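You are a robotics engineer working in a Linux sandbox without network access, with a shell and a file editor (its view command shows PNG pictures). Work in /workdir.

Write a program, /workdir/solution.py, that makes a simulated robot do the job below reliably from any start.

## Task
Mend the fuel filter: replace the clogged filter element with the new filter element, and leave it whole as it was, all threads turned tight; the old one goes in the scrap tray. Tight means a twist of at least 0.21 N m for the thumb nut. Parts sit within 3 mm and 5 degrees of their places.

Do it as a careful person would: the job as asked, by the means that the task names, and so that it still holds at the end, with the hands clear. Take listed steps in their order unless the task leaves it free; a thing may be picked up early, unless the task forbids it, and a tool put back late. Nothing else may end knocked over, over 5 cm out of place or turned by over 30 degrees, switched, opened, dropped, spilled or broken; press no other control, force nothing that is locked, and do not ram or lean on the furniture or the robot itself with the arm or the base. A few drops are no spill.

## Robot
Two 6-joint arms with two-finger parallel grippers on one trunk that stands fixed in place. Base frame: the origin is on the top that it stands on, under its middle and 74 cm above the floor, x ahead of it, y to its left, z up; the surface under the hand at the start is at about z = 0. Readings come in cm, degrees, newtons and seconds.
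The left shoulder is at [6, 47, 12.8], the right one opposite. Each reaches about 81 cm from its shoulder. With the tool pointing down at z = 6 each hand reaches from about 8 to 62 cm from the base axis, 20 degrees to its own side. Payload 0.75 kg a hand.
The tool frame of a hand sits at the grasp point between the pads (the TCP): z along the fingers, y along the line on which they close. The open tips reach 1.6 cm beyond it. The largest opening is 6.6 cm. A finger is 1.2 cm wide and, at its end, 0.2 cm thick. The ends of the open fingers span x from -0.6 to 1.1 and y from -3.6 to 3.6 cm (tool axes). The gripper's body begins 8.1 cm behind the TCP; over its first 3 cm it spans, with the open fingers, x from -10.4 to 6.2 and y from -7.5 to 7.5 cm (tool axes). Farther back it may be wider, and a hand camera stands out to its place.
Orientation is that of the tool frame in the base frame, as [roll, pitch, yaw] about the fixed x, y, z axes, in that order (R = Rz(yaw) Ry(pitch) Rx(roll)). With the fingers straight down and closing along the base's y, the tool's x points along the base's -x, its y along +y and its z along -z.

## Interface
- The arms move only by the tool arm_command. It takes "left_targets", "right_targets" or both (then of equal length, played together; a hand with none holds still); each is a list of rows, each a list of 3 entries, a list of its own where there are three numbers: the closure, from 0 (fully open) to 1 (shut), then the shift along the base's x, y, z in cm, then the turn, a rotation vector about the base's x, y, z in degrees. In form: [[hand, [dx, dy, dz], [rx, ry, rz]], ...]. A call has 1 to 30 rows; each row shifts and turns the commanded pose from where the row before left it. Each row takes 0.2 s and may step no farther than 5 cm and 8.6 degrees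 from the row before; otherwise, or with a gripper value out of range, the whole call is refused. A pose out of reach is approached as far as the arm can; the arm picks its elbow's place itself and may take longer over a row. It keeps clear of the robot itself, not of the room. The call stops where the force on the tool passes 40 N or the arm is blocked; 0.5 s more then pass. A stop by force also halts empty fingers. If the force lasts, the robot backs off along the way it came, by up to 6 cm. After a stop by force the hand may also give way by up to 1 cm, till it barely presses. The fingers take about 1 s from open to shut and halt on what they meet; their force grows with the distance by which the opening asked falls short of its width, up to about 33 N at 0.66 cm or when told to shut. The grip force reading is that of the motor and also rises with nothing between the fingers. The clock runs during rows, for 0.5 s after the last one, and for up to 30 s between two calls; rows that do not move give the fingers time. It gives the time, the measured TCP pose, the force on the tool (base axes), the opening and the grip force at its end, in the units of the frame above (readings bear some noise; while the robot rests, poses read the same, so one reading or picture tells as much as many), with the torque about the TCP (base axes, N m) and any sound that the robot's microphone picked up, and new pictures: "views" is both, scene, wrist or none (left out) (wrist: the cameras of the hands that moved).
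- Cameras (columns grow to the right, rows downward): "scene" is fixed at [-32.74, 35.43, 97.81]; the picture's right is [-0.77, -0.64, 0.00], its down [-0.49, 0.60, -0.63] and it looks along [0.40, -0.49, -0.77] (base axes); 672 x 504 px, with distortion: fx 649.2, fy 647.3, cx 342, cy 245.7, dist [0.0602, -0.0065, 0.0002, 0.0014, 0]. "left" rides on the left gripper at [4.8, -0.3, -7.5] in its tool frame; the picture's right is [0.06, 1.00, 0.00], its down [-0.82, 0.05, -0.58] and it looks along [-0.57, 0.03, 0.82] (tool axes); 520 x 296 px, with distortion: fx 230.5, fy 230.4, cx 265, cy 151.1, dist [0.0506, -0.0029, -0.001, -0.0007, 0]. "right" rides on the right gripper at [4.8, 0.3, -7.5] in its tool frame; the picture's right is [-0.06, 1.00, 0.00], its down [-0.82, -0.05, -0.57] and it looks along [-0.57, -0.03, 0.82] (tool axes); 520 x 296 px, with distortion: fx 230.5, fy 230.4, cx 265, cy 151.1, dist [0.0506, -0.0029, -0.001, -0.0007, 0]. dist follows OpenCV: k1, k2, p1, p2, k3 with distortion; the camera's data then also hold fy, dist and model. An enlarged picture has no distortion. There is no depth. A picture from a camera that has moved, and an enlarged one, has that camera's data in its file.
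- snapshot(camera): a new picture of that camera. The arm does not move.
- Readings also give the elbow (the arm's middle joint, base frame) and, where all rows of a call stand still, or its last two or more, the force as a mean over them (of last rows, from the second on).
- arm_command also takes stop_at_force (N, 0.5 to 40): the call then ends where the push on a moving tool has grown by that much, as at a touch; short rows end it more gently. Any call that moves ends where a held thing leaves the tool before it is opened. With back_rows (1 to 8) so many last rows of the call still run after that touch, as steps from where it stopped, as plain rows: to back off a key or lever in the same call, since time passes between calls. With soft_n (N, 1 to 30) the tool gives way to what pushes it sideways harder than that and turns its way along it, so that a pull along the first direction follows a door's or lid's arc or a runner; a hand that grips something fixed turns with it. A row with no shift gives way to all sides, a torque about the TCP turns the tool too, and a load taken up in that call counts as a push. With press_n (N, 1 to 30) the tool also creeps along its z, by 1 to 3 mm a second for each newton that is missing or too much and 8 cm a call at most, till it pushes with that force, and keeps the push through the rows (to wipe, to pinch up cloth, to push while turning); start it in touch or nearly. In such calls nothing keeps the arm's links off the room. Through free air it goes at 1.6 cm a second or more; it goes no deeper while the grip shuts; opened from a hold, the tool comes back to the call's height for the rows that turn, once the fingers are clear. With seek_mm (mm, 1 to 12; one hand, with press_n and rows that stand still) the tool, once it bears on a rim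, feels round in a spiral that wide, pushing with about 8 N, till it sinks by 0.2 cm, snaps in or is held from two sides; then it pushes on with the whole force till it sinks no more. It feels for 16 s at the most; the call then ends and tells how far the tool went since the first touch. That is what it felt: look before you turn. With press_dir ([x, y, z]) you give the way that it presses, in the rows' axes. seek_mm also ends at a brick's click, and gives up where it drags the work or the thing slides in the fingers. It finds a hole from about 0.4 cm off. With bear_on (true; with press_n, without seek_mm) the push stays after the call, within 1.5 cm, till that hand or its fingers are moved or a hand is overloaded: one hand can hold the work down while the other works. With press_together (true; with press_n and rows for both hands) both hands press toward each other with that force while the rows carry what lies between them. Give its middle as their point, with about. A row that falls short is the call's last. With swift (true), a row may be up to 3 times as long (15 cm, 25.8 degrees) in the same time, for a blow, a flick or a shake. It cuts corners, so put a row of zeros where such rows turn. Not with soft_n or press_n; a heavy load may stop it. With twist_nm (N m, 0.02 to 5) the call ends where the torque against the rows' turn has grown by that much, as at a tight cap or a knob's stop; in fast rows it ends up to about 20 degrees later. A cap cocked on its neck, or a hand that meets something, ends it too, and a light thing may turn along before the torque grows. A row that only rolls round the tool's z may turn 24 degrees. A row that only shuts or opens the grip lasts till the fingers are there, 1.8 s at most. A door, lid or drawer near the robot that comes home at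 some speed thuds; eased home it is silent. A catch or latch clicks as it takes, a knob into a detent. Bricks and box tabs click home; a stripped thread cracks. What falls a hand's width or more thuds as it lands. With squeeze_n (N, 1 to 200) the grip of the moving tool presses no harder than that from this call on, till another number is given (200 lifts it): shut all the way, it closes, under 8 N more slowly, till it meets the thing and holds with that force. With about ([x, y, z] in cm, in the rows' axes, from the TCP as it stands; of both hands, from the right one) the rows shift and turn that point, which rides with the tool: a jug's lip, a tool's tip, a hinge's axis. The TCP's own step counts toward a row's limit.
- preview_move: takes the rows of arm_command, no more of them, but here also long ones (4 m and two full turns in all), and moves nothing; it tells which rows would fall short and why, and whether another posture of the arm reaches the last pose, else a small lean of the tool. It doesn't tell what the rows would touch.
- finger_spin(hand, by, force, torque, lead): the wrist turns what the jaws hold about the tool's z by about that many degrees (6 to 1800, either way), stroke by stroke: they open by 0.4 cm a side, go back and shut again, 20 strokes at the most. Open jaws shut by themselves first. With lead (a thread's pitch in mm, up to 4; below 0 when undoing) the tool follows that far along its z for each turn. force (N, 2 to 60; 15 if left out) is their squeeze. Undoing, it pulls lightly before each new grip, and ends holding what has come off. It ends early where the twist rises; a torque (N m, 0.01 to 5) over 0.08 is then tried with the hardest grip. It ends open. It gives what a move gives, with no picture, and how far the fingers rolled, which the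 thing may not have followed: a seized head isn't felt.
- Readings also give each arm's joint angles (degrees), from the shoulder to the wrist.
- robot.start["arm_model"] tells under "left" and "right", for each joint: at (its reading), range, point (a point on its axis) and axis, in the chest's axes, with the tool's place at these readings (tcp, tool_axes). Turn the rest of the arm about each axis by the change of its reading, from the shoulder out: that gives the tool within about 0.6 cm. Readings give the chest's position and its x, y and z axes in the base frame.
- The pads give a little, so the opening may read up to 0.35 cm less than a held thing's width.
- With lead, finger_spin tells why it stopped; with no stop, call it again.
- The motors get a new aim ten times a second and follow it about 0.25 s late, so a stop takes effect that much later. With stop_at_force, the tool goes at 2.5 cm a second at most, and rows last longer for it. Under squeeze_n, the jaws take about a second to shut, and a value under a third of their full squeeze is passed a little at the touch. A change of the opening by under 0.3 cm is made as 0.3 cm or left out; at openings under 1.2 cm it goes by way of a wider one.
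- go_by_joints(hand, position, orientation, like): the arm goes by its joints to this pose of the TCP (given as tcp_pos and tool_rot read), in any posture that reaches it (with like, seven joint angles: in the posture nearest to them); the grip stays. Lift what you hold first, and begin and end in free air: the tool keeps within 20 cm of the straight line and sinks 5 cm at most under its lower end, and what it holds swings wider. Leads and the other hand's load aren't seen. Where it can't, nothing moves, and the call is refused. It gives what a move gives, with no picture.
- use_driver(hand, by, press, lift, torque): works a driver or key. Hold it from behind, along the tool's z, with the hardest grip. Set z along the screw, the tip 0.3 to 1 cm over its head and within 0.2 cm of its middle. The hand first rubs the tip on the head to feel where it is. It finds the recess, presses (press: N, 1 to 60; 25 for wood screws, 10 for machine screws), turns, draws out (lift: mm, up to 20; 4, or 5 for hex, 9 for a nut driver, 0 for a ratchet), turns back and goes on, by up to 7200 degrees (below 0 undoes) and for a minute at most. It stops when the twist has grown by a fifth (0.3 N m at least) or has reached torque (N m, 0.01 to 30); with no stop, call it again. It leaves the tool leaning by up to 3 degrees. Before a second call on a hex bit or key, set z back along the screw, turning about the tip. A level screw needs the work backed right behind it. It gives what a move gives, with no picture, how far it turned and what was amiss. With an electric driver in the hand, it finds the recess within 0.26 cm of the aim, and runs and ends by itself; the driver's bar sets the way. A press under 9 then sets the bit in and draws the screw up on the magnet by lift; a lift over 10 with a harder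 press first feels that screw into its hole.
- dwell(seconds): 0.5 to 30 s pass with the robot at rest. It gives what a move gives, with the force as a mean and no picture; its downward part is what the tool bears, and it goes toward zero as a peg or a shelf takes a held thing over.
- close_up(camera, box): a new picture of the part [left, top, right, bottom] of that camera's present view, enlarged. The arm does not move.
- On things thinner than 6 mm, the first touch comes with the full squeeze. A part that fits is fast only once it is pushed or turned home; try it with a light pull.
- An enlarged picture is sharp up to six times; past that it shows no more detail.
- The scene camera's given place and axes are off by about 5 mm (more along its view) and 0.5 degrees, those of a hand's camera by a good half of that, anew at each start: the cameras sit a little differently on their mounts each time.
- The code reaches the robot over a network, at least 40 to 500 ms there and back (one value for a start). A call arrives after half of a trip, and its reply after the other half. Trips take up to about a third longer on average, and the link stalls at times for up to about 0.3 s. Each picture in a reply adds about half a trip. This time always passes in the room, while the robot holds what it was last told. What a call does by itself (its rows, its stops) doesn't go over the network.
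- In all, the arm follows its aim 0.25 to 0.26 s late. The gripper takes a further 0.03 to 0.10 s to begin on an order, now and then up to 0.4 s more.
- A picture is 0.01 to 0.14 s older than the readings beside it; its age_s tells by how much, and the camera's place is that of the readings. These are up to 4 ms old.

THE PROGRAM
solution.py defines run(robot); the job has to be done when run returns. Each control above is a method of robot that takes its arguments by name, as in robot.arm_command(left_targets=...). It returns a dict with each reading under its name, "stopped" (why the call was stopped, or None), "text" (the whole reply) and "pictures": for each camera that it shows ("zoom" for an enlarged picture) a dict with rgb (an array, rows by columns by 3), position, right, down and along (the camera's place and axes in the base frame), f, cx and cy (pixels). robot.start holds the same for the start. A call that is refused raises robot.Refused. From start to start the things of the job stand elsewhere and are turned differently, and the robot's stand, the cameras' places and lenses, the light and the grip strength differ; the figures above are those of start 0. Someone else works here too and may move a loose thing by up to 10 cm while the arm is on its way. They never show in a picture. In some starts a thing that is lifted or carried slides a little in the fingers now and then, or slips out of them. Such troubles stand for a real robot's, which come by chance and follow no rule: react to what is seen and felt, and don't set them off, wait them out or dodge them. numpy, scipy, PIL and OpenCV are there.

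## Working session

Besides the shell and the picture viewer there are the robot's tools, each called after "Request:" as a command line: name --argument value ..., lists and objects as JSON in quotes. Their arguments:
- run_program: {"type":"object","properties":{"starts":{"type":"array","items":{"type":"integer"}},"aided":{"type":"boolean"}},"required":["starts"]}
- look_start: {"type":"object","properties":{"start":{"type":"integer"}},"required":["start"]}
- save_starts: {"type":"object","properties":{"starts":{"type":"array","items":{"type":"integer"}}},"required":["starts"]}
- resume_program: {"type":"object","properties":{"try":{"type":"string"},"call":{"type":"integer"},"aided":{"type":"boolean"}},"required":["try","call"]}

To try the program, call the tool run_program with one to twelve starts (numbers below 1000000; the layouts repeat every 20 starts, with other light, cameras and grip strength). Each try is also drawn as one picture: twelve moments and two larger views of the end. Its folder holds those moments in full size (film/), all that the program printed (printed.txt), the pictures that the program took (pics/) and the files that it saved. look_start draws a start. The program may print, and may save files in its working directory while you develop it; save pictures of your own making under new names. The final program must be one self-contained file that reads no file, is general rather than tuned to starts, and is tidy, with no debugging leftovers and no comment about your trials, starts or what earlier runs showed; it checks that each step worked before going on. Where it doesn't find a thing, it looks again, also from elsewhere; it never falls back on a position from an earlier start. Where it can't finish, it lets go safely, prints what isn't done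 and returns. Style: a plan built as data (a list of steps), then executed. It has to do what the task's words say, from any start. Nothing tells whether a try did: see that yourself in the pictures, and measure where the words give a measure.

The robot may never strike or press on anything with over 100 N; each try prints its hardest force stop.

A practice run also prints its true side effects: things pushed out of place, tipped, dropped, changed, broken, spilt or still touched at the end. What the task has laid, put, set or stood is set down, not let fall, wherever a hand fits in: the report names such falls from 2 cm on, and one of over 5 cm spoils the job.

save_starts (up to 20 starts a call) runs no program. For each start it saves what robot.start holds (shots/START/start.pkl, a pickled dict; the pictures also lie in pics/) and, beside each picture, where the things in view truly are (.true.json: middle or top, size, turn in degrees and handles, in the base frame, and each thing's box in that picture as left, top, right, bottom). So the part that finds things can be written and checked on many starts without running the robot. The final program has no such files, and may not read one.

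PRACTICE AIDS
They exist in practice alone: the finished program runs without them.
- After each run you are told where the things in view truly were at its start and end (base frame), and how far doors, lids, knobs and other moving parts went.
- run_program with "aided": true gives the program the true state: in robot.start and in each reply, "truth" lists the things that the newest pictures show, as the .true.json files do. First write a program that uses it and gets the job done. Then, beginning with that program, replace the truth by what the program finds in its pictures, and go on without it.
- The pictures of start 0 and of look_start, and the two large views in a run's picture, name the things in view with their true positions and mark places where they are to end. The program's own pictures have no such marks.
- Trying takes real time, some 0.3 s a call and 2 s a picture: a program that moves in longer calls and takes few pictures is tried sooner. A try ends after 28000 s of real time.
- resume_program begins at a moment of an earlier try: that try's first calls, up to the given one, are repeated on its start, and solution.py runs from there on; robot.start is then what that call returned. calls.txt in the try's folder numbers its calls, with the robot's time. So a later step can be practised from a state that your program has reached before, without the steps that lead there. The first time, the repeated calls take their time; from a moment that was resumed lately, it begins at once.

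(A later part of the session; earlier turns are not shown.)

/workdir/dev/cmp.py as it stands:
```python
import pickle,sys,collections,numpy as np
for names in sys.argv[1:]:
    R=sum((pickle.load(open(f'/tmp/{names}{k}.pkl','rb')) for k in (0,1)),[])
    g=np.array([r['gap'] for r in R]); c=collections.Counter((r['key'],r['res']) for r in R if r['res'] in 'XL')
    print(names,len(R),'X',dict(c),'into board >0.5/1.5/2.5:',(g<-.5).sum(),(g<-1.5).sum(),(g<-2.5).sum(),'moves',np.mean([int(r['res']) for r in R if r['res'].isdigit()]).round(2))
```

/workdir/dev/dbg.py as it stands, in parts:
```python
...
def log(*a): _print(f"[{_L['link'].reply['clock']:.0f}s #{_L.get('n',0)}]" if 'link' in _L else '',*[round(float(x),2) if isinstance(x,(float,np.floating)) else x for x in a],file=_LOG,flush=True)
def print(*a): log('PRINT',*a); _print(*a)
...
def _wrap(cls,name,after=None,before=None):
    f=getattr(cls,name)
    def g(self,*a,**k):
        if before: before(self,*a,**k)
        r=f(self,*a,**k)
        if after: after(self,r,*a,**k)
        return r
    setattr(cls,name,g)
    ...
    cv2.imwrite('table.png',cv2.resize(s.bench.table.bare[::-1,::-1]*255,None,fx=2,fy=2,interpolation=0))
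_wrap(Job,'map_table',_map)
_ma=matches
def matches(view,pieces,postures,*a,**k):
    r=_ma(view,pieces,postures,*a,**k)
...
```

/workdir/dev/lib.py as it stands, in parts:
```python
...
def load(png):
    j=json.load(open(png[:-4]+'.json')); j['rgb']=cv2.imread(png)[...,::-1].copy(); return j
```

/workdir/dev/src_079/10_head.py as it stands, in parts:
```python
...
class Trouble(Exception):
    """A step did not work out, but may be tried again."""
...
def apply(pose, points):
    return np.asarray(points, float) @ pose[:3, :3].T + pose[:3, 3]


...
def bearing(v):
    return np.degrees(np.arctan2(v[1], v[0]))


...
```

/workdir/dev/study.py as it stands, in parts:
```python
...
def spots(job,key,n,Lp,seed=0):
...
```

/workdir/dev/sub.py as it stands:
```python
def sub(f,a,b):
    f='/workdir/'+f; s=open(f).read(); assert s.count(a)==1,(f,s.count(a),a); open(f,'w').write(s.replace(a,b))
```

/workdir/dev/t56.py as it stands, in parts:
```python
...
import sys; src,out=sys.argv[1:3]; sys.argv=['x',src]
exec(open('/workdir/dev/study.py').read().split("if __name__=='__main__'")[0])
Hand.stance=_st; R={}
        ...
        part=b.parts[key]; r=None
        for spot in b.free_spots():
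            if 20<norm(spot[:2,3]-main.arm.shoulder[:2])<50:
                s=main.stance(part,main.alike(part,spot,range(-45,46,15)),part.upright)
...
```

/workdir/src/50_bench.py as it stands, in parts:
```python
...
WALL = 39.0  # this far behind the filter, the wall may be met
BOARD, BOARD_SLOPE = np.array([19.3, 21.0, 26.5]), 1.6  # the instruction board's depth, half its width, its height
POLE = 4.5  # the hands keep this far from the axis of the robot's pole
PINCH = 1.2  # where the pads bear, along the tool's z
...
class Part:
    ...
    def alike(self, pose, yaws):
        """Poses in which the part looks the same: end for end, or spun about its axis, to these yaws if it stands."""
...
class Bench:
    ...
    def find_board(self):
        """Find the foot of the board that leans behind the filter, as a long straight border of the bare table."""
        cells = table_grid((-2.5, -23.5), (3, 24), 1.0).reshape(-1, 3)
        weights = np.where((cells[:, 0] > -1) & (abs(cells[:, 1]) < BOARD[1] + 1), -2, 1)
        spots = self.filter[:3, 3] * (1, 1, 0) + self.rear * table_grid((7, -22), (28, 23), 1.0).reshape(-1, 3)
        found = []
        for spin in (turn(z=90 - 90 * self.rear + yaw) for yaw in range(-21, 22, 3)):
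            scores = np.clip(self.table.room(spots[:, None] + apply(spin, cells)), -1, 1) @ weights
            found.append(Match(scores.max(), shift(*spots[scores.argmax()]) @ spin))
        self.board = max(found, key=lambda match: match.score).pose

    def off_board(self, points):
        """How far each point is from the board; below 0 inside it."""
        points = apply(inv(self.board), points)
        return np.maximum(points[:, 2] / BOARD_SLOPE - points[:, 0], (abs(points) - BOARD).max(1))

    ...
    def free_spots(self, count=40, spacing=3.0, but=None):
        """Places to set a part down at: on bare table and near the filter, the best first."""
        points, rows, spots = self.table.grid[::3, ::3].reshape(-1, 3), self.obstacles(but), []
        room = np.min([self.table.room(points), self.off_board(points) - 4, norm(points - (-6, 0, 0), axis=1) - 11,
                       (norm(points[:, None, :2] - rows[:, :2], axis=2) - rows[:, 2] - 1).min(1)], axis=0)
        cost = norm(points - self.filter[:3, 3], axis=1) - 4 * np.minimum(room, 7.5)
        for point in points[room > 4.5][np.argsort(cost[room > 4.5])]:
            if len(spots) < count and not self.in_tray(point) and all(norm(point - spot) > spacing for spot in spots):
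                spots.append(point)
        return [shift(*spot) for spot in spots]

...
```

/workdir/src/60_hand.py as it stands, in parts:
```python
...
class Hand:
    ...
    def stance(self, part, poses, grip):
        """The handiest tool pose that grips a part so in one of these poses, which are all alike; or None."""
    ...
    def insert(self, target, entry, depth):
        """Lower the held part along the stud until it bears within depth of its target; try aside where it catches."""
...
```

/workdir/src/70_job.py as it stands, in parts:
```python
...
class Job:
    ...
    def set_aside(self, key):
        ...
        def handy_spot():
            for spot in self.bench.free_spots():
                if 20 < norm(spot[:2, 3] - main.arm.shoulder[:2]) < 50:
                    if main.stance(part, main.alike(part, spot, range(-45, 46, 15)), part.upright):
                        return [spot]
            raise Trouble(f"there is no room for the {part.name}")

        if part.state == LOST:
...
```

```bash
cd /workdir && cat > /tmp/e4.py <<'EOF'
import sys; sys.path.insert(0,'/workdir/dev')
from sub import sub
B='src/50_bench.py'; J='src/70_job.py'
sub(B,'self.off_board(points) - 4, norm','self.off_board(points), norm')
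sub(J,'''            for spot in self.bench.free_spots():
                if 20 < norm(spot[:2, 3] - main.arm.shoulder[:2]) < 50:
                    if main.stance(part, main.alike(part, spot, range(-45, 46, 15)), part.upright):
                        return [spot]
            raise Trouble(f"there is no room for the {part.name}")
''','''            spots = [spot for spot in self.bench.free_spots() if 20 < norm(spot[:2, 3] - main.arm.shoulder[:2]) < 50]
            stances = [main.stance(part, main.alike(part, spot, range(-45, 46, 15)), part.upright) for spot in spots]
            if not any(stances):
                raise Trouble(f"there is no room for the {part.name}")
            costs = [stance.effort + rank if stance else np.inf for rank, stance in enumerate(stances)]
            return [spots[np.argmin(costs)]]
''')
EOF
python3 /tmp/e4.py; python3 - <<'EOF'
s=open('/workdir/dev/t56.py').read()
s=s.replace('''        for spot in b.free_spots():
''','''        order=b.free_spots()
        if hasattr(b,'find_board'):
            order=[spot for spot in order if 20<norm(spot[:2,3]-main.arm.shoulder[:2])<50]
            S=[main.stance(part,main.alike(part,spot,range(-45,46,15)),part.upright) for spot in order]
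            order=[order[np.argmin([s.effort+k if s else np.inf for k,s in enumerate(S)])]]
        for spot in order:
''')
open('/workdir/dev/t56.py','w').write(s)
EOF
python3 dev/t56.py /workdir/src /tmp/n1.pkl; python3 - <<'EOF'
import pickle
A,B=(pickle.load(open(f'/tmp/n{k}.pkl','rb')) for k in (0,1)); same=0
for k in sorted(A,key=lambda k:A[k][0]):
    if A[k]==B[k]: same+=1
    else: print(A[k][0],k,[(a,b) for a,b in zip(A[k][1],B[k][1]) if a!=b])
print(same,len(A))
print(sorted({(v[0],r[2]) for v in B.values() for r in v[1][:2] if r[2]>3}))
EOF
```

```text
2 049_start3002 [((-13, -2, 5), (-13, -7, 1)), ((-13, 8, 0), (-13, 7, 0))]
2 057_start3022 [((-13, -5, 3), (-13, 7, 0)), ((-13, 7, 0), (-13, -5, 0))]
2 059_start4002 [((-13, -1, 4), (-11, 10, 0)), ((-11, 10, 0), (-13, -1, 0))]
2 060_start4002 [((-13, -1, 4), (-11, 10, 0)), ((-11, 10, 0), (-13, -1, 0))]
2 061_start3102 [((-13, -1, 4), (-13, 5, 0)), ((-11, 10, 0), (-13, -5, 0))]
2 073_start3122 [((-13, 1, 2), (-13, 7, 0)), ((-13, 11, 0), (-13, -4, 0))]
2 078_start3202 [((-13, 2, 3), (-13, 8, 0)), ((-13, 13, 0), (-13, -2, 0))]
4 049_start3004 [((-14, -2, 2), (-12, 10, 0)), ((-12, 10, 0), (-14, -2, 0))]
5 077_start3205 [((-13, 0, 3), (12, 5, 1)), ((12, 5, 0), (-13, 0, 1))]
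6 057_start3026 [((-12, 2, 4), (-14, -1, 1)), ((-12, 13, 0), (-12, 10, 0))]
6 066_start3126 [((-12, -2, 3), (-12, 10, 0)), ((-12, 10, 0), (-12, -2, 0))]
10 061_start3110 [((-13, 1, 1), (-13, 5, 0)), ((-13, 11, 0), (-13, -4, 0))]
10 073_start3130 [((-13, -1, 3), (-13, -7, 1)), ((-12, 11, 0), (-13, 8, 0))]
11 045_start211 [((-13, -1, 3), (-13, 8, 0)), ((-13, 10, 0), (-13, -2, 0))]
11 045_start231 [((-13, 2, 2), (-13, 8, 0)), ((-13, 13, 0), (-13, -2, 0))]
11 049_start3011 [((-13, -1, 3), (-13, 8, 0)), ((-13, 10, 0), (-13, -2, 0))]
11 050_start3031 [((-13, -2, 3), (-14, 1, 0)), ((-13, 8, 0), (-13, 11, 0))]
11 061_start3111 [((-13, -1, 3), (-13, 8, 0)), ((-13, 10, 0), (-13, -2, 0))]
11 077_start3211 [((-13, 1, 3), (-13, 10, 0)), ((-13, 11, 0), (-13, -4, 0))]
12 050_start3012 [((-13, -3, 3), (-13, 7, 0)), ((-13, 7, 0), (-13, -3, 0))]
12 066_start3112 [((-13, -3, 3), (-13, 9, 0)), ((-13, 9, 0), (-13, -3, 0))]
12 072_start6012 [((-13, -1, 3), (-13, 8, 0)), ((-13, 10, 0), (-13, -2, 0))]
12 073_start3132 [((-13, 1, 2), (-13, -7, 1))]
13 073_start3133 [((14, 2, 1), (-13, -8, 0)), ((-13, -8, 0), (14, 2, 0))]
14 066_start3114 [((12, 2, 6), (-17, -10, 1)), ((-17, -10, 0), (12, 2, 1))]
15 050_start3015 [((-11, -5, 4), (-8, -17, 0)), ((-8, -17, 0), (-11, -5, 1))]
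16 045_start216 [((-23, -9, 20), (-11, -18, 0))]
16 050_start3016 [((-23, -8, 20), (-17, -17, 0))]
16 050_start3036 [((-23, -9, 20), (-17, -18, 0))]
19 045_start19 [((13, 0, 3), (13, 9, 0)), ((12, 10, 0), (13, -2, 0))]
19 045_start219 [((13, 1, 3), (13, 6, 0)), ((12, 12, 0), (-14, 13, 0))]
19 045_start39 [((13, 0, 2), (13, 4, 1)), ((12, 10, 0), (9, 13, 0))]
19 045_start79 [((13, 0, 3), (13, 9, 0)), ((12, 10, 0), (13, -2, 0))]
19 050_start3019 [((14, 1, 1), (14, 5, 0)), ((12, 11, 0), (11, 16, 0))]
19 050_start3039 [((14, 0, 1), (14, 5, 0)), ((12, 11, 0), (-13, 12, 0))]
19 057_start3019 [((14, 1, 1), (14, 5, 0)), ((12, 11, 0), (-13, 13, 0))]
19 057_start3039 [((14, 1, 1), (14, 5, 0)), ((12, 11, 0), (-13, 13, 0))]
19 057_start39 [((14, 0, 1), (14, 5, 0)), ((11, 12, 0), (9, 14, 0))]
19 066_start3119 [((13, 3, 2), (13, 7, 0)), ((10, 13, 0), (-14, 13, 0))]
19 073_start3139 [((13, 3, 3), (13, 7, 0)), ((10, 13, 0), (9, 18, 0))]
19 078_start3219 [((14, 0, 1), (14, 5, 0))]
60 101
[]
```

```bash
cd /workdir && (python3 dev/study.py /workdir/src /tmp/d0.pkl 60 13 16 3 5 > /tmp/d0.txt 2>&1 & python3 dev/study.py /workdir/src /tmp/d1.pkl 60 0 4 2 17 > /tmp/d1.txt 2>&1; wait; python3 dev/cmp.py a c d; grep -h '!' /tmp/d0.txt /tmp/d1.txt)
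```

```text
a 1440 X {('nut', 'X'): 12, ('new', 'X'): 14, ('cover', 'X'): 7} into board >0.5/1.5/2.5: 139 112 87 moves 1.3
c 1440 X {('nut', 'X'): 14, ('new', 'X'): 14, ('cover', 'X'): 3} into board >0.5/1.5/2.5: 22 6 2 moves 1.32
d 1440 X {('nut', 'X'): 11, ('new', 'X'): 14, ('cover', 'X'): 3} into board >0.5/1.5/2.5: 67 55 52 moves 1.32
16 nut !!02!0X20!2~X0X2!!31X!10!!!!0X0!01002X!!!X!201!!0!!01!!!!!2! 67s
16 cover 0011202!011221000221!22!2!0222!212122!221!1X2~1211202210!112 48s
16 new !11!1X11!1111!111111111!!!1!11!211X1111!21!!1!1!111!!X!11211 35s
4 nut 220231121~22221122230~12411140311212211211111~433~01221330!1 55s
```

```bash
cd /workdir && cat > /tmp/e5.py <<'EOF'
import sys; sys.path.insert(0,'/workdir/dev')
from sub import sub
B='src/50_bench.py'
sub(B,'''BOARD, BOARD_SLOPE = np.array([19.3, 21.0, 26.5]), 1.6  # the instruction board's depth, half its width, its height
''','''BOARD, BOARD_SLOPE = np.array([19.3, 23.0, 26.5]), 1.6  # the instruction board's depth, ample half width and height
''')
sub(B,'BOARD[1] + 1), -2, 1)','BOARD[1] - 1), -2, 1)')
EOF
python3 /tmp/e5.py; (python3 dev/study.py /workdir/src /tmp/d0.pkl 60 13 16 3 5 > /tmp/d0.txt 2>&1 & python3 dev/study.py /workdir/src /tmp/d1.pkl 60 0 4 2 17 > /tmp/d1.txt 2>&1; wait; python3 dev/cmp.py a c d; grep -h '!' /tmp/d0.txt /tmp/d1.txt); cat dev/stress.py; cat build.sh clean.sh
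```

```text
a 1440 X {('nut', 'X'): 12, ('new', 'X'): 14, ('cover', 'X'): 7} into board >0.5/1.5/2.5: 139 112 87 moves 1.3
c 1440 X {('nut', 'X'): 14, ('new', 'X'): 14, ('cover', 'X'): 3} into board >0.5/1.5/2.5: 22 6 2 moves 1.32
d 1440 X {('nut', 'X'): 11, ('new', 'X'): 14, ('cover', 'X'): 3} into board >0.5/1.5/2.5: 17 6 1 moves 1.32
4 nut 220231121~22221122230~12411140311212211211111~433~01221330!1 46s
# stress: open the fingers at random moments of a carry
_S=dict(left=3,d=None,rng=None)
def _arm_drop(s,part,grip):
    if _S['rng'] is None: _S['rng']=np.random.default_rng(int(abs(s.arm.offsets).sum()*1e6)%2**31)
    r=_S['rng']; _S['d']=None
    if _S['left'] and r.random()<0.45: _S['d']=r.uniform(2.5,14) if r.random()<0.45 else r.uniform(10,45)
_wrap(Hand,'lift',None,_arm_drop)
_wrap(Hand,'advance',None,lambda *a,**k:_S.update(d=None))
_send=Arm.send
def _s(self,rows,**o):
    h=[h for h in _L['job'].hands if h.arm is self and h.part] if 'job' in _L else []
    if h and _S['d'] is not None:
        for k,row in enumerate(rows):
            _S['d']-=norm(row[1])
            if _S['d']<0:
                c=float(np.clip(1-(h[0].grip.width+1.2)/OPEN_WIDTH,0,1)); _S['d']=None; _S['left']-=1
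                _send(self,rows[:k]+[[c,r[1],r[2]] for r in rows[k:k+2]]+[[c,[0,0,0],[0,0,0]]]*2)
                log('DROP',h[0].part.name,_ps(h[0].part,self.pose()@h[0].hold),'filter',h[0].filter[:2,3])
                self.aim=self.holding(self.joints()); self.emptied=True; return False
    return _send(self,rows,**o)
Arm.send=_s
_wrap(Hand,'move',lambda s,r,g,p=0: log('  pull',s.arm.value('contact_force')) if p==0.2 else None)
cd /workdir; cat src/*.py dev/dbg.py "$@" > solution.py; python3 -m py_compile solution.py
cd /workdir; python3 - <<'P'
import glob
open('solution.py','w').write('\n\n\n'.join(open(f).read().strip('\n') for f in sorted(glob.glob('src/*.py')))+'\n')
P
python3 -m py_compile solution.py
```

```bash
cd /workdir && python3 - <<'EOF'
s=open('dev/dbg.py').read()
s=s.replace("_wrap(Job,'map_table',_map)\n","_wrap(Job,'map_table',_map)\nif hasattr(Bench,'find_board'): _wrap(Bench,'find_board',lambda s,r: log(' board centre',apply(s.board,(9.65,0,0)),'yaw',bearing(s.board[:3,0])-90))\n")
open('dev/dbg.py','w').write(s)
EOF
./build.sh dev/stress.py
```

```text
(no output)
```

Request:
run_program --starts '[3316,3303,3304,3313,3300,3319]' --aided true

```text
start 3316: the program ran to its end; ended at 1094 s after 574 calls; force stops 0; side effects: none; picture: runs/081_start3316/film.png
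truly, at the start (base frame, cm): new filter element middle [10.9, -24.4, 4.1], turned -32.0 degrees; filter cover middle [12.0, -10.0, 9.7], turned -90.0 degrees; thumb nut middle [12.0, -10.0, 13.5], turned -90.0 degrees; scrap top [15.0, 11.0, 0.4], turned -90.0 degrees; duct tape middle [44.0, -65.0, 2.4], turned -30.0 degrees; valve pack middle [14.4, 26.0, 1.1], turned 180.0 degrees
truly, at the end (base frame, cm): filter cover middle [12.0, -10.1, 9.7], turned -81.0 degrees; thumb nut middle [12.0, -10.0, 13.5], turned 125.0 degrees; clogged filter element middle [15.3, 9.7, 4.5], turned -115.0 degrees; scrap top [15.0, 11.0, 0.4], turned -90.0 degrees; duct tape middle [44.0, -65.0, 2.4], turned -30.0 degrees; valve pack middle [14.4, 26.0, 1.1], turned 180.0 degrees
set the thumb nut aside: the thumb nut slipped out of the fingers
set the cover aside: the cover slipped out of the fingers
set the cover aside: the cover slipped out of the fingers
put the clogged element in the scrap tray: the clogged element slipped out of the fingers
put the new element in: the new element slipped out of the fingers
Done: the filter is whole and tight with the new element, and the old one is in the scrap tray.

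start 3303: the program ran to its end; ended at 1057 s after 574 calls; force stops 0; side effects: none; picture: runs/081_start3303/film.png
truly, at the start (base frame, cm): new filter element middle [12.7, -10.9, 4.1], turned 139.0 degrees; filter cover middle [27.0, -15.0, 9.7], turned -90.0 degrees; thumb nut middle [27.0, -15.0, 13.5], turned -90.0 degrees; scrap top [30.0, 6.0, 0.4], turned -90.0 degrees; leaflet middle [45.0, -26.3, 13.3], turned -92.0 degrees; valve pack middle [29.4, 21.0, 1.1], turned 180.0 degrees
truly, at the end (base frame, cm): filter cover middle [27.0, -15.0, 9.7], turned -125.0 degrees; thumb nut middle [27.0, -15.0, 13.5], turned 57.0 degrees; clogged filter element middle [30.3, 7.8, 4.5], turned -81.0 degrees; scrap top [30.0, 6.0, 0.4], turned -90.0 degrees; leaflet middle [45.0, -26.3, 13.3], turned -92.0 degrees; valve pack middle [29.4, 21.0, 1.1], turned 180.0 degrees
set the cover aside: the cover slipped out of the fingers
set the cover aside: the cover slipped out of the fingers
put the new element in: the new element slipped out of the fingers
Done: the filter is whole and tight with the new element, and the old one is in the scrap tray.

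start 3304: the program ran to its end; ended at 922 s after 540 calls; force stops 0; side effects: ws filter nut was dropped, not set down; ws element new was dropped, not set down; picture: runs/081_start3304/film.png
truly, at the start (base frame, cm): new filter element middle [19.2, -10.4, 4.1], turned -13.0 degrees; filter cover middle [27.0, 5.0, 9.7], turned -90.0 degrees; thumb nut middle [27.0, 5.0, 13.5], turned -90.0 degrees; scrap top [30.0, 26.0, 0.4], turned -90.0 degrees; scrap tray middle [30.0, 26.0, 1.8], turned -90.0 degrees; leaflet middle [50.0, -3.0, 13.3], turned -92.0 degrees; valve pack middle [29.4, 41.0, 1.1], turned 180.0 degrees; ball bearing middle [3.4, 9.0, 0.7], turned -97.0 degrees
truly, at the end (base frame, cm): filter cover middle [27.0, 5.0, 9.7], turned -98.0 degrees; thumb nut middle [27.0, 5.0, 13.5], turned -45.0 degrees; clogged filter element middle [29.9, 27.0, 4.5], turned -66.0 degrees; scrap top [30.0, 26.0, 0.4], turned -90.0 degrees; valve pack middle [29.4, 41.0, 1.1], turned 180.0 degrees; scrap tray middle [30.0, 26.0, 1.8], turned -90.0 degrees; duct tape middle [59.0, -50.0, 2.4], turned -30.0 degrees
set the thumb nut aside: the thumb nut slipped out of the fingers
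put the new element in: the new element slipped out of the fingers
put the new element in: the new element slipped out of the fingers
Done: the filter is whole and tight with the new element, and the old one is in the scrap tray.

start 3313: the program ran to its end; ended at 1145 s after 638 calls; force stops 0; side effects: none; picture: runs/081_start3313/film.png
truly, at the start (base frame, cm): new filter element middle [21.4, -22.8, 4.1], turned 126.0 degrees; filter cover middle [12.0, -10.0, 9.7], turned -90.0 degrees; thumb nut middle [12.0, -10.0, 13.5], turned -90.0 degrees; scrap top [15.0, 11.0, 0.4], turned -90.0 degrees; leaflet middle [42.2, -13.7, 13.3], turned -102.0 degrees; valve pack middle [14.4, 26.0, 1.1], turned 180.0 degrees; duct tape middle [44.0, -65.0, 2.4], turned -30.0 degrees
truly, at the end (base frame, cm): filter cover middle [12.0, -10.0, 9.7], turned -82.0 degrees; thumb nut middle [12.0, -10.0, 13.5], turned 51.0 degrees; clogged filter element middle [15.3, 9.5, 4.5], turned -84.0 degrees; scrap top [15.0, 11.0, 0.4], turned -90.0 degrees; duct tape middle [44.0, -65.0, 2.4], turned -30.0 degrees; valve pack middle [14.4, 26.0, 1.1], turned 180.0 degrees; leaflet middle [42.2, -13.7, 13.3], turned -102.0 degrees
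put the clogged element in the scrap tray: the clogged element slipped out of the fingers
put the clogged element in the scrap tray: the clogged element slipped out of the fingers
put the new element in: the new element slipped out of the fingers
put the new element in: the new element slipped out of the fingers
Done: the filter is whole and tight with the new element, and the old one is in the scrap tray.

start 3300: the program ran to its end; ended at 819 s after 576 calls; force stops 0; side effects: none; picture: runs/081_start3300/film.png
truly, at the start (base frame, cm): new filter element middle [12.8, -23.5, 4.1], turned -125.0 degrees; filter cover middle [12.0, -10.0, 9.7], turned -90.0 degrees; thumb nut middle [12.0, -10.0, 13.5], turned -90.0 degrees; scrap top [15.0, 11.0, 0.4], turned -90.0 degrees; valve pack middle [14.4, 26.0, 1.1], turned 180.0 degrees; duct tape middle [44.0, -65.0, 2.4], turned -30.0 degrees; leaflet middle [40.3, -6.0, 13.3], turned -72.0 degrees
truly, at the end (base frame, cm): filter cover middle [11.9, -10.0, 9.7], turned -86.0 degrees; thumb nut middle [12.0, -10.0, 13.5], turned -114.0 degrees; clogged filter element middle [15.0, 9.4, 4.5], turned -131.0 degrees; duct tape middle [44.0, -65.0, 2.4], turned -30.0 degrees; valve pack middle [14.4, 26.0, 1.1], turned 180.0 degrees
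set the thumb nut aside: the thumb nut slipped out of the fingers
set the thumb nut aside: the right arm was stopped
Done: the filter is whole and tight with the new element, and the old one is in the scrap tray.

start 3319: the program ran to its end; ended at 844 s after 531 calls; force stops 0; side effects: none; picture: runs/081_start3319/film.png
truly, at the start (base frame, cm): new filter element middle [11.2, 18.9, 4.1], turned -102.0 degrees; filter cover middle [13.0, 5.0, 9.7], turned 90.0 degrees; thumb nut middle [13.0, 5.0, 13.5], turned 90.0 degrees; scrap top [10.0, -16.0, 0.4], turned 90.0 degrees; ball bearing middle [36.6, 1.0, 0.7], turned 83.0 degrees; valve pack middle [10.6, -31.0, 1.1], turned 0.0 degrees
truly, at the end (base frame, cm): new filter element middle [13.0, 5.0, 5.9], turned -103.0 degrees; filter cover middle [12.9, 5.0, 9.7], turned 85.0 degrees; thumb nut middle [13.0, 5.0, 13.5], turned -125.0 degrees; clogged filter element middle [9.8, -17.3, 4.5], turned 122.0 degrees; scrap top [10.0, -15.9, 0.4], turned 90.0 degrees; valve pack middle [10.6, -31.0, 1.1], turned 0.0 degrees
set the cover aside: the cover slipped out of the fingers
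Done: the filter is whole and tight with the new element, and the old one is in the scrap tray.
```

```bash
cd /workdir && grep -h "board centre" runs/081_*/log.txt; grep -h "DROP\|next move.*STOP" runs/081_*/log.txt | cut -c1-170; grep -n "arm was stopped" -B22 -A16 runs/081_start3300/log.txt | cut -c1-220
```

```text
[48s #22]  board centre [39.69 -5.82  0.  ] yaw -72.0
[60s #23]  board centre [ 44.61 -25.3    0.  ] yaw -87.0
[59s #23]  board centre [50.36 -3.13  0.  ] yaw -90.0
[61s #24]  board centre [ 42.1  -13.08   0.  ] yaw -102.0
[62s #24]  board centre [32.65 -1.84  0.  ] yaw -87.0
[55s #22]  board centre [-16.9   -6.15   0.  ] yaw -264.0
[226s #120] DROP thumb nut [ 10.24 -10.31  17.01] lean 2 to -127 filter [11.51 -9.8 ]
[323s #150] DROP cover [ 21.86 -18.9   18.61] lean 2 to -119 filter [ 26.97 -14.81]
[376s #179] DROP cover [ 24.15 -17.04  19.24] lean 2 to -121 filter [ 26.97 -14.81]
[569s #292] DROP new element [ 16.51 -11.38  15.39] lean 0 to 9 filter [ 26.97 -14.81]
[231s #105] DROP thumb nut [23.93  6.58 17.04] lean 1 to 99 filter [26.71  4.87]
[470s #233] DROP new element [26.8   4.73 18.86] lean 0 to 131 filter [26.71  4.87]
[522s #261] DROP new element [26.63  4.79 19.9 ] lean 0 to 127 filter [26.71  4.87]
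[383s #196] DROP clogged element [ 11.56 -10.02  16.31] lean 0 to -168 filter [ 11.66 -10.07]
[446s #232] DROP clogged element [ 11.39 -10.24  12.83] lean 0 to -7 filter [ 11.66 -10.07]
[589s #318] DROP new element [ 18.62 -17.93  17.82] lean 0 to -123 filter [ 11.66 -10.07]
[650s #336]  next move new element right grip tilt -50 w 5.3 to [ -6.  -27.    4.1] lean 0 to 0 STOP cpu 7.9
[330s #151] DROP cover [11.04 -9.34 19.02] lean 1 to -136 filter [11.01 -9.35]
[382s #175] DROP cover [ -1.57 -25.63   6.05] lean 0 to 105 filter [11.01 -9.35]
[605s #292] DROP new element [ 10.12 -19.34  16.86] lean 0 to -107 filter [11.01 -9.35]
[308s #160] DROP cover [16.4   7.39 19.24] lean 2 to 119 filter [13.7   4.86]
81-[222s #118]   pull [ 0.   1.6 -1.8]
82-[222s #118]   comes off True 16.44
83-[224s #119] ===== set the thumb nut aside
84-[224s #119]  next move thumb nut right grip tilt 0 w 3.1 to [ -1.5 -18.    0.9] lean 0 to 0 goal cpu 0.3
85-[226s #120] DROP thumb nut [ 10.24 -10.31  17.01] lean 2 to -127 filter [11.51 -9.8 ]
86-[227s #121]  released thumb nut 3 [ 10.24 -10.31  17.01] lean 2 to -127
87-[227s #121] PRINT set the thumb nut aside: the thumb nut slipped out of the fingers
88-[236s #123]   travel right [  2.52 -10.05  31.5 ] tilt 0 j6 90 err [-0.42 -0.17  0.27 -0.48 -0.05 -0.04]
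89-[236s #124]    TRUTH moved thumb nut [ 12.  -10.   13.5] -> [ 12.  -10.   14.3] tilt 0
90-[240s #125]   travel right [ 10.2 -18.7  31.5] tilt 0 j6 -4 err [-0.14 -0.15  0.43  0.11 -0.17  0.16]
91-[244s #127]   travel right [ 20.05 -12.64  31.5 ] tilt 0 j6 -97 err [-0.24 -0.23  0.21 -0.17 -0.26 -0.24]
92-[244s #128]    judge [11.38 -9.87 14.08] lean 5 to 2 score 0.7 [0.73, 0.68, 0.69]
93-[244s #128]  inspected thumb nut [11.51 -9.8  13.5 ] True [11.34 -9.87 14.3 ] lean 6 to 1 true [12.0, -10.0, 14.3] tilt 0 yaw 62.0
94-[249s #130]   travel right [11.51 -9.8  19.6 ] tilt 0 j6 -3 err [-0.28 -0.14  0.51 -0.28 -0.34 -0.  ]
95-[254s #132]   settle [ 0.05 -0.05 -0.12 -0.48 -0.17  0.45] F [-0.3  1.1  1.3]
96-[259s #139]   advance -> None n 7 end [ 0.04 -0.06 -0.03] Fz [2, 0, 1, 1, 1, 1, 0] Fxy [-0.2  0. ]
97-[263s #144]   settle [-0.02 -0.01 -0.02 -0.1   0.15 -0.11] F [-0.9 -1.3 -0.6]
98-[270s #150]   settle [ 0.05  0.05  0.04  0.29 -0.15  0.05] F [-1.4 -1.8 -0.6]
99-[271s #151]  closed thumb nut 3.07 30.8
100-[273s #152]   roll -30 j6 115 [10.87 -9.36 15.6 ] lean [-0.73  0.49] F [-3.   1.1 -0.5] Mz -0.41 w 2.87
101-[274s #153] STOPPED arm_command stopped in row 4 (right hand): the held thing left the tool; the commanded pose is now the measured one
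102-[274s #153]   roll -260 j6 45 [ 9.17 -9.67 15.66] lean [-1.98 -0.86] F [-0.2  0.   0.1] Mz 0.02 w 0.0
103:[274s #153] PRINT set the thumb nut aside: the right arm was stopped
104-[279s #155]   travel right [11.51 -9.8  19.6 ] tilt 0 j6 -4 err [ 0.06 -0.04  0.06 -0.63 -0.37  0.04]
105-[287s #162]   settle [-0.08  0.18  0.04  0.33 -0.06 -0.15] F [0.3 1.9 1. ]
106-[293s #169]   advance -> None n 7 end [ 0.04 -0.07  0.  ] Fz [1, 0, 1, 1, 0, 0, 1] Fxy [0.3 0.6]
107-[297s #174]   settle [-0.05 -0.02 -0.01  0.22  0.2   0.08] F [0.9 0.8 0.2]
108-[301s #177]   settle [-0.05  0.05  0.11  0.54 -0.16  0.35] F [ 0.1  0.2 -0.9]
109-[302s #178]  closed thumb nut 3.1 30.5
110-[304s #179]   roll -30 j6 114 [11.42 -9.78 15.99] lean [0.04 0.43] F [ 0.2 -2.6  0.1] Mz 0.0 w 3.1
111-[307s #180]   roll -260 j6 -145 [11.58 -9.73 16.07] lean [0.41 0.54] F [ 1.  -1.2 -1.2] Mz -0.05 w 3.1
112-[309s #181]   pull [ 0.9 -0.5 -2.3]
113-[309s #181]   comes off True 17.03
114-[310s #182]  next move thumb nut right grip tilt 0 w 3.1 to [ -1.5 -18.    0.9] lean 0 to 0 goal cpu 0.2
115-[317s #183]   travel right [ -1.5  -18.     5.45] tilt 0 j6 -4 err [-0.12 -0.15 -0.11 -0.26 -0.12 -0.14]
116-[320s #185]   hold thumb nut [0.38, 0.37, 0.37, 0.35, 0.39, 0.4] d [0. 0. 0. 0. 0. 0.] [ -1.69 -18.09   3.9 ] lean 1 to 111 true [-1.3, -18.1, 3.8] tilt 1 yaw -139.0
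117-[323s #188]   settle [ 0.   -0.02 -0.03  0.08 -0.09 -0.16] F [ 0.9 -1.6 -0.7]
118-[328s #194]   advance -> 0.0 n 6 end [0.07 0.02 0.  ] Fz [-1, 0, 0, -1, -1, 16] Fxy [ 2.4 -4. ]
119-[330s #196]  released thumb nut 1 [ -1.44 -17.98   0.91] lean 0 to -123
```

```bash
cd /workdir && ./clean.sh && awk 'length>120' solution.py; diff dev/clean_079.py solution.py; python3 -m pyflakes solution.py 2>&1 | head; cp solution.py dev/clean_082.py; rm -rf dev/src_082; cp -r src dev/src_082
```

```text
890c890,891
< BOARD, WALL = 14.0, 39.0  # this far behind the filter, the instruction board or the wall may be met
---
> WALL = 39.0  # this far behind the filter, the wall may be met
> BOARD, BOARD_SLOPE = np.array([19.3, 23.0, 26.5]), 1.6  # the instruction board's depth, ample half width and height
957a959
>     spun = [grip._replace(hold=grip.hold @ turn(z=yaw)) for grip in by_rim for yaw in (0, 5, 10)]
959c961
<                          [grip._replace(opening=4.8) for grip in by_rim + askew]),
---
>                          [grip._replace(opening=4.8) for grip in spun + askew]),
980c982
<         self.filter, self.tray, self.tray_home = None, None, None
---
>         self.filter, self.board, self.tray, self.tray_home = None, None, None, None
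1002a1005,1020
>     def find_board(self):
>         """Find the foot of the board that leans behind the filter, as a long straight border of the bare table."""
>         cells = table_grid((-2.5, -23.5), (3, 24), 1.0).reshape(-1, 3)
>         weights = np.where((cells[:, 0] > -1) & (abs(cells[:, 1]) < BOARD[1] - 1), -2, 1)
>         spots = self.filter[:3, 3] * (1, 1, 0) + self.rear * table_grid((7, -22), (28, 23), 1.0).reshape(-1, 3)
>         found = []
>         for spin in (turn(z=90 - 90 * self.rear + yaw) for yaw in range(-21, 22, 3)):
>             scores = np.clip(self.table.room(spots[:, None] + apply(spin, cells)), -1, 1) @ weights
>             found.append(Match(scores.max(), shift(*spots[scores.argmax()]) @ spin))
>         self.board = max(found, key=lambda match: match.score).pose
> 
>     def off_board(self, points):
>         """How far each point is from the board; below 0 inside it."""
>         points = apply(inv(self.board), points)
>         return np.maximum(points[:, 2] / BOARD_SLOPE - points[:, 0], (abs(points) - BOARD).max(1))
> 
1043c1061
<             floors = np.clip(1.6 * (self.behind(points) - 5), CRUISE, 28)
---
>             floors = np.clip(BOARD_SLOPE * (self.behind(points) - 5), CRUISE, BOARD[2] + 1.5)
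1054,1056c1072,1073
<         room = np.minimum(self.table.room(points),
<                           (norm(points[:, None, :2] - rows[:, :2], axis=2) - rows[:, 2] - 1).min(1))
<         room = np.minimum(room, norm(points[:, :2] - (-6, 0), axis=1) - 11)
---
>         room = np.min([self.table.room(points), self.off_board(points), norm(points - (-6, 0, 0), axis=1) - 11,
>                        (norm(points[:, None, :2] - rows[:, :2], axis=2) - rows[:, 2] - 1).min(1)], axis=0)
1226c1243,1244
<             if gap > -0.5 and (part is TRAY_WALL or not self.bench.fenced(points)):
---
>             to_board = self.bench.off_board(np.vstack([points, apply(tool, swept)])).min()
>             if gap > -0.5 and to_board > -3.5 and (part is TRAY_WALL or not self.bench.fenced(points)):
1228c1246
<                 risk += 20 * trapped(points, self.arm.shoulder)
---
>                 risk += 8 * max(0, 1 - to_board) + 20 * trapped(points, self.arm.shoulder)
1673a1692
>         self.bench.find_board()
1700,1701c1719,1720
<             good = [match for match in distinct(found) if match.score > 0.4 and bench.behind(match.pose[:3, 3]) < BOARD]
<             yield from [part.middle(match.pose) for match in good[:2]]
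---
>             good = [part.middle(match.pose) for match in distinct(found) if match.score > 0.4]
>             yield from [point for point in good if apply(inv(bench.board), point)[0] < 0][:2]
1749,1752c1768,1770
<         places = [None] + goals
<         if np.min(np.add(table[0], table[1:])) > 14:
<             postures = [pose for lean in (0, 90) for pose in part.postures(lean, 45)]
<             stops = [spot @ posture for spot in self.bench.free_spots(5, 9, but=part) for posture in postures]
---
>         places, spots = [None] + goals, self.bench.free_spots(15, 9, but=part)
>         for more, bearable in (([], 22), (spots[:5], 80), (spots[5:], 1000)):
>             stops = [spot @ posture for spot in more for lean in (0, 90) for posture in part.postures(lean, 45)]
1755,1760c1773,1778
<         pairs = np.array(table)[:, None] + np.array(table)
<         totals, nexts, _ = dijkstra(pairs.min(2) + 8, indices=range(1, len(goals) + 1), min_only=True,
<                                     return_predecessors=True)
<         if np.isinf(totals[0]):
<             return self.makeshift_move(part)
<         return *holds[pairs[0, nexts[0]].argmin()], places[nexts[0]]
---
>             pairs = np.array(table)[:, None] + np.array(table)
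>             totals, nexts, _ = dijkstra(pairs.min(2) + 8, indices=range(1, len(goals) + 1), min_only=True,
>                                         return_predecessors=True)
>             if totals[0] < bearable:
>                 return *holds[pairs[0, nexts[0]].argmin()], places[nexts[0]]
>         return self.makeshift_move(part)
1808,1812c1826,1831
<             for spot in self.bench.free_spots():
<                 if 20 < norm(spot[:2, 3] - main.arm.shoulder[:2]) < 50:
<                     if main.stance(part, main.alike(part, spot, range(-45, 46, 15)), part.upright):
<                         return [spot]
<             raise Trouble(f"there is no room for the {part.name}")
---
>             spots = [spot for spot in self.bench.free_spots() if 20 < norm(spot[:2, 3] - main.arm.shoulder[:2]) < 50]
>             stances = [main.stance(part, main.alike(part, spot, range(-45, 46, 15)), part.upright) for spot in spots]
>             if not any(stances):
>                 raise Trouble(f"there is no room for the {part.name}")
>             costs = [stance.effort + rank if stance else np.inf for rank, stance in enumerate(stances)]
>             return [spots[np.argmin(costs)]]
python3.13: No module named pyflakes
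```

Request:
run_program --starts '[9000,9001,9002,9003,9004,9005,9006,9007,9008,9009]'

```text
start 9000: the program ran to its end; ended at 901 s after 554 calls; force stops 0; side effects: none; picture: runs/082_start9000/film.png
truly, at the start (base frame, cm): new filter element middle [12.9, -23.5, 4.1], turned -125.0 degrees; filter cover middle [12.0, -10.0, 9.7], turned -90.0 degrees; thumb nut middle [12.0, -10.0, 13.5], turned -90.0 degrees; scrap top [15.0, 11.0, 0.4], turned -90.0 degrees; leaflet middle [40.3, -6.0, 13.3], turned -72.0 degrees; duct tape middle [44.0, -65.0, 2.4], turned -30.0 degrees; valve pack middle [14.4, 26.0, 1.1], turned 180.0 degrees
truly, at the end (base frame, cm): filter cover middle [11.9, -10.0, 9.7], turned -86.0 degrees; thumb nut middle [12.0, -10.0, 13.5], turned 114.0 degrees; clogged filter element middle [15.1, 9.5, 4.5], turned -119.0 degrees; scrap top [15.0, 11.0, 0.4], turned -90.0 degrees; duct tape middle [44.0, -65.0, 2.4], turned -30.0 degrees; valve pack middle [14.4, 26.0, 1.1], turned 180.0 degrees
start the thumb nut on its thread: the thumb nut is not where it was
Done: the filter is whole and tight with the new element, and the old one is in the scrap tray.

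start 9001: the program ran to its end; ended at 813 s after 504 calls; force stops 0; side effects: none; picture: runs/082_start9001/film.png
truly, at the start (base frame, cm): new filter element middle [37.2, -13.5, 4.1], turned -56.0 degrees; filter cover middle [27.0, 5.0, 9.7], turned -90.0 degrees; thumb nut middle [27.0, 5.0, 13.5], turned -90.0 degrees; scrap top [30.0, 26.0, 0.4], turned -90.0 degrees; scrap tray middle [30.0, 26.0, 1.8], turned -90.0 degrees; valve pack middle [29.4, 41.0, 1.1], turned 180.0 degrees; leaflet middle [59.1, -1.5, 13.3], turned -94.0 degrees; ball bearing middle [3.4, 9.0, 0.7], turned -97.0 degrees
truly, at the end (base frame, cm): filter cover middle [26.9, 5.0, 9.7], turned -97.0 degrees; thumb nut middle [27.0, 5.0, 13.5], turned 53.0 degrees; clogged filter element middle [30.6, 27.5, 4.5], turned -65.0 degrees; valve pack middle [29.4, 41.0, 1.1], turned 180.0 degrees; scrap tray middle [30.0, 26.0, 1.8], turned -90.0 degrees; duct tape middle [59.0, -50.0, 2.4], turned -30.0 degrees
Done: the filter is whole and tight with the new element, and the old one is in the scrap tray.

start 9002: the program ran to its end; ended at 807 s after 523 calls; force stops 0; side effects: none; picture: runs/082_start9002/film.png
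truly, at the start (base frame, cm): new filter element middle [30.6, -14.7, 4.1], turned -28.0 degrees; filter cover middle [27.0, 5.0, 9.7], turned -90.0 degrees; thumb nut middle [27.0, 5.0, 13.5], turned -90.0 degrees; scrap top [30.0, 26.0, 0.4], turned -90.0 degrees; scrap tray middle [30.0, 26.0, 1.8], turned -90.0 degrees; leaflet middle [54.0, 9.1, 13.3], turned -86.0 degrees; valve pack middle [29.4, 41.0, 1.1], turned 180.0 degrees; ball bearing middle [3.4, 9.0, 0.7], turned -97.0 degrees
truly, at the end (base frame, cm): filter cover middle [27.0, 5.1, 9.7], turned -98.0 degrees; thumb nut middle [27.0, 5.0, 13.5], turned 54.0 degrees; clogged filter element middle [29.8, 27.2, 4.5], turned -65.0 degrees; scrap top [30.0, 26.0, 0.4], turned -90.0 degrees; valve pack middle [29.4, 41.0, 1.1], turned 180.0 degrees; scrap tray middle [30.0, 26.0, 1.8], turned -90.0 degrees; duct tape middle [59.0, -50.0, 2.4], turned -30.0 degrees
put the cover on: the cover is not where it was
Done: the filter is whole and tight with the new element, and the old one is in the scrap tray.

start 9003: the program ran to its end; ended at 1010 s after 518 calls; force stops 0; side effects: none; picture: runs/082_start9003/film.png
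truly, at the start (base frame, cm): new filter element middle [12.7, -10.9, 4.1], turned 139.0 degrees; filter cover middle [27.0, -15.0, 9.7], turned -90.0 degrees; thumb nut middle [27.0, -15.0, 13.5], turned -90.0 degrees; scrap top [30.0, 6.0, 0.4], turned -90.0 degrees; leaflet middle [45.0, -26.3, 13.3], turned -92.0 degrees; valve pack middle [29.4, 21.0, 1.1], turned 180.0 degrees; ball bearing middle [3.4, -11.0, 0.7], turned -97.0 degrees
truly, at the end (base frame, cm): filter cover middle [27.0, -15.0, 9.7], turned -82.0 degrees; thumb nut middle [27.0, -15.0, 13.5], turned -161.0 degrees; clogged filter element middle [30.2, 5.1, 4.5], turned -67.0 degrees; scrap top [30.0, 6.1, 0.4], turned -90.0 degrees; leaflet middle [45.0, -26.3, 13.3], turned -92.0 degrees; valve pack middle [29.4, 21.0, 1.1], turned 180.0 degrees
start the thumb nut on its thread: the thumb nut is not where it was
Done: the filter is whole and tight with the new element, and the old one is in the scrap tray.

start 9004: the program ran to its end; ended at 771 s after 491 calls; force stops 0; side effects: none; picture: runs/082_start9004/film.png
truly, at the start (base frame, cm): new filter element middle [19.2, -10.4, 4.1], turned -13.0 degrees; filter cover middle [27.0, 5.0, 9.7], turned -90.0 degrees; thumb nut middle [27.0, 5.0, 13.5], turned -90.0 degrees; scrap top [30.0, 26.0, 0.4], turned -90.0 degrees; leaflet middle [50.0, -3.0, 13.3], turned -92.0 degrees; scrap tray middle [30.0, 26.0, 1.8], turned -90.0 degrees; valve pack middle [29.4, 41.0, 1.1], turned 180.0 degrees; ball bearing middle [3.4, 9.0, 0.7], turned -97.0 degrees
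truly, at the end (base frame, cm): filter cover middle [27.0, 5.0, 9.7], turned -96.0 degrees; thumb nut middle [27.0, 5.0, 13.5], turned 55.0 degrees; clogged filter element middle [29.8, 27.4, 4.5], turned -61.0 degrees; scrap top [30.0, 26.0, 0.4], turned -90.0 degrees; valve pack middle [29.4, 41.0, 1.1], turned 180.0 degrees; scrap tray middle [30.0, 26.0, 1.8], turned -90.0 degrees; duct tape middle [59.0, -50.0, 2.4], turned -30.0 degrees
Done: the filter is whole and tight with the new element, and the old one is in the scrap tray.

start 9005: the program ran to its end; ended at 748 s after 494 calls; force stops 0; side effects: none; picture: runs/082_start9005/film.png
truly, at the start (base frame, cm): new filter element middle [7.7, -24.8, 4.1], turned -128.0 degrees; filter cover middle [17.0, -15.0, 9.7], turned -90.0 degrees; thumb nut middle [17.0, -15.0, 13.5], turned -90.0 degrees; scrap top [20.0, 6.0, 0.4], turned -90.0 degrees; leaflet middle [42.8, -26.3, 13.3], turned -101.0 degrees; duct tape middle [49.0, -70.0, 2.4], turned -30.0 degrees; valve pack middle [19.4, 21.0, 1.1], turned 180.0 degrees
truly, at the end (base frame, cm): filter cover middle [16.9, -14.9, 9.7], turned -93.0 degrees; thumb nut middle [17.0, -15.0, 13.5], turned 62.0 degrees; clogged filter element middle [20.0, 5.0, 4.5], turned -86.0 degrees; scrap top [20.0, 6.3, 0.4], turned -88.0 degrees; leaflet middle [42.8, -26.3, 13.3], turned -101.0 degrees; valve pack middle [19.4, 21.0, 1.1], turned 180.0 degrees; duct tape middle [49.0, -70.0, 2.4], turned -30.0 degrees
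put the cover on: the cover slipped out of the fingers
Done: the filter is whole and tight with the new element, and the old one is in the scrap tray.

start 9006: the program ran to its end; ended at 765 s after 504 calls; force stops 0; side effects: none; picture: runs/082_start9006/film.png
truly, at the start (base frame, cm): new filter element middle [26.2, -13.5, 4.1], turned 47.0 degrees; filter cover middle [27.0, 5.0, 9.7], turned -90.0 degrees; thumb nut middle [27.0, 5.0, 13.5], turned -90.0 degrees; scrap top [30.0, 26.0, 0.4], turned -90.0 degrees; scrap tray middle [30.0, 26.0, 1.8], turned -90.0 degrees; leaflet middle [54.5, 0.1, 13.3], turned -82.0 degrees; valve pack middle [29.4, 41.0, 1.1], turned 180.0 degrees; ball bearing middle [3.4, 9.0, 0.7], turned -97.0 degrees
truly, at the end (base frame, cm): filter cover middle [27.0, 5.1, 9.7], turned -96.0 degrees; thumb nut middle [27.0, 5.0, 13.5], turned 59.0 degrees; clogged filter element middle [30.1, 27.2, 4.5], turned -65.0 degrees; scrap top [30.0, 26.0, 0.4], turned -90.0 degrees; valve pack middle [29.4, 41.0, 1.1], turned 180.0 degrees; scrap tray middle [30.0, 26.0, 1.8], turned -90.0 degrees; duct tape middle [59.0, -50.0, 2.4], turned -30.0 degrees
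Done: the filter is whole and tight with the new element, and the old one is in the scrap tray.

start 9007: the program ran to its end; ended at 815 s after 483 calls; force stops 0; side effects: none; picture: runs/082_start9007/film.png
truly, at the start (base frame, cm): new filter element middle [14.3, -24.4, 4.1], turned -136.0 degrees; filter cover middle [12.0, -10.0, 9.7], turned -90.0 degrees; thumb nut middle [12.0, -10.0, 13.5], turned -90.0 degrees; scrap top [15.0, 11.0, 0.4], turned -90.0 degrees; leaflet middle [41.5, -21.7, 13.3], turned -77.0 degrees; valve pack middle [14.4, 26.0, 1.1], turned 180.0 degrees; duct tape middle [44.0, -65.0, 2.4], turned -30.0 degrees
truly, at the end (base frame, cm): filter cover middle [12.0, -10.1, 9.7], turned -84.0 degrees; thumb nut middle [12.0, -10.0, 13.5], turned 57.0 degrees; clogged filter element middle [15.1, 9.2, 4.5], turned -89.0 degrees; scrap top [15.0, 11.0, 0.4], turned -90.0 degrees; leaflet middle [41.5, -21.7, 13.3], turned -77.0 degrees; duct tape middle [44.0, -65.0, 2.4], turned -30.0 degrees; valve pack middle [14.4, 26.0, 1.1], turned 180.0 degrees
Done: the filter is whole and tight with the new element, and the old one is in the scrap tray.

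start 9008: the program ran to its end; ended at 830 s after 516 calls; force stops 0; side effects: none; picture: runs/082_start9008/film.png
truly, at the start (base frame, cm): new filter element middle [21.5, -24.3, 4.1], turned 32.0 degrees; filter cover middle [12.0, -10.0, 9.7], turned -90.0 degrees; thumb nut middle [12.0, -10.0, 13.5], turned -90.0 degrees; scrap top [15.0, 11.0, 0.4], turned -90.0 degrees; leaflet middle [40.4, -16.1, 13.3], turned -90.0 degrees; valve pack middle [14.4, 26.0, 1.1], turned 180.0 degrees
truly, at the end (base frame, cm): filter cover middle [12.0, -9.9, 9.7], turned -86.0 degrees; thumb nut middle [12.0, -10.0, 13.5], turned -11.0 degrees; clogged filter element middle [15.1, 9.5, 4.5], turned -90.0 degrees; scrap top [15.0, 11.0, 0.4], turned -90.0 degrees; duct tape middle [44.0, -65.0, 2.4], turned -30.0 degrees; leaflet middle [40.4, -16.1, 13.3], turned -90.0 degrees; valve pack middle [14.4, 26.0, 1.1], turned 180.0 degrees
start the thumb nut on its thread: the thumb nut slipped out of the fingers
Done: the filter is whole and tight with the new element, and the old one is in the scrap tray.

start 9009: the program ran to its end; ended at 914 s after 562 calls; force stops 0; side effects: none; picture: runs/082_start9009/film.png
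truly, at the start (base frame, cm): new filter element middle [16.3, -24.6, 4.1], turned 92.0 degrees; filter cover middle [27.0, -15.0, 9.7], turned -90.0 degrees; thumb nut middle [27.0, -15.0, 13.5], turned -90.0 degrees; scrap top [30.0, 6.0, 0.4], turned -90.0 degrees; valve pack middle [29.4, 21.0, 1.1], turned 180.0 degrees; leaflet middle [53.7, -14.4, 13.3], turned -93.0 degrees; duct tape middle [59.0, -70.0, 2.4], turned -30.0 degrees
truly, at the end (base frame, cm): filter cover middle [27.1, -15.0, 9.7], turned -82.0 degrees; thumb nut middle [27.0, -15.0, 13.5], turned 57.0 degrees; clogged filter element middle [30.3, 4.6, 4.5], turned -67.0 degrees; scrap top [30.0, 6.0, 0.4], turned -90.0 degrees; valve pack middle [29.4, 21.0, 1.1], turned 180.0 degrees
start the thumb nut on its thread: the thumb nut sits askew in the fingers
Done: the filter is whole and tight with the new element, and the old one is in the scrap tray.
```

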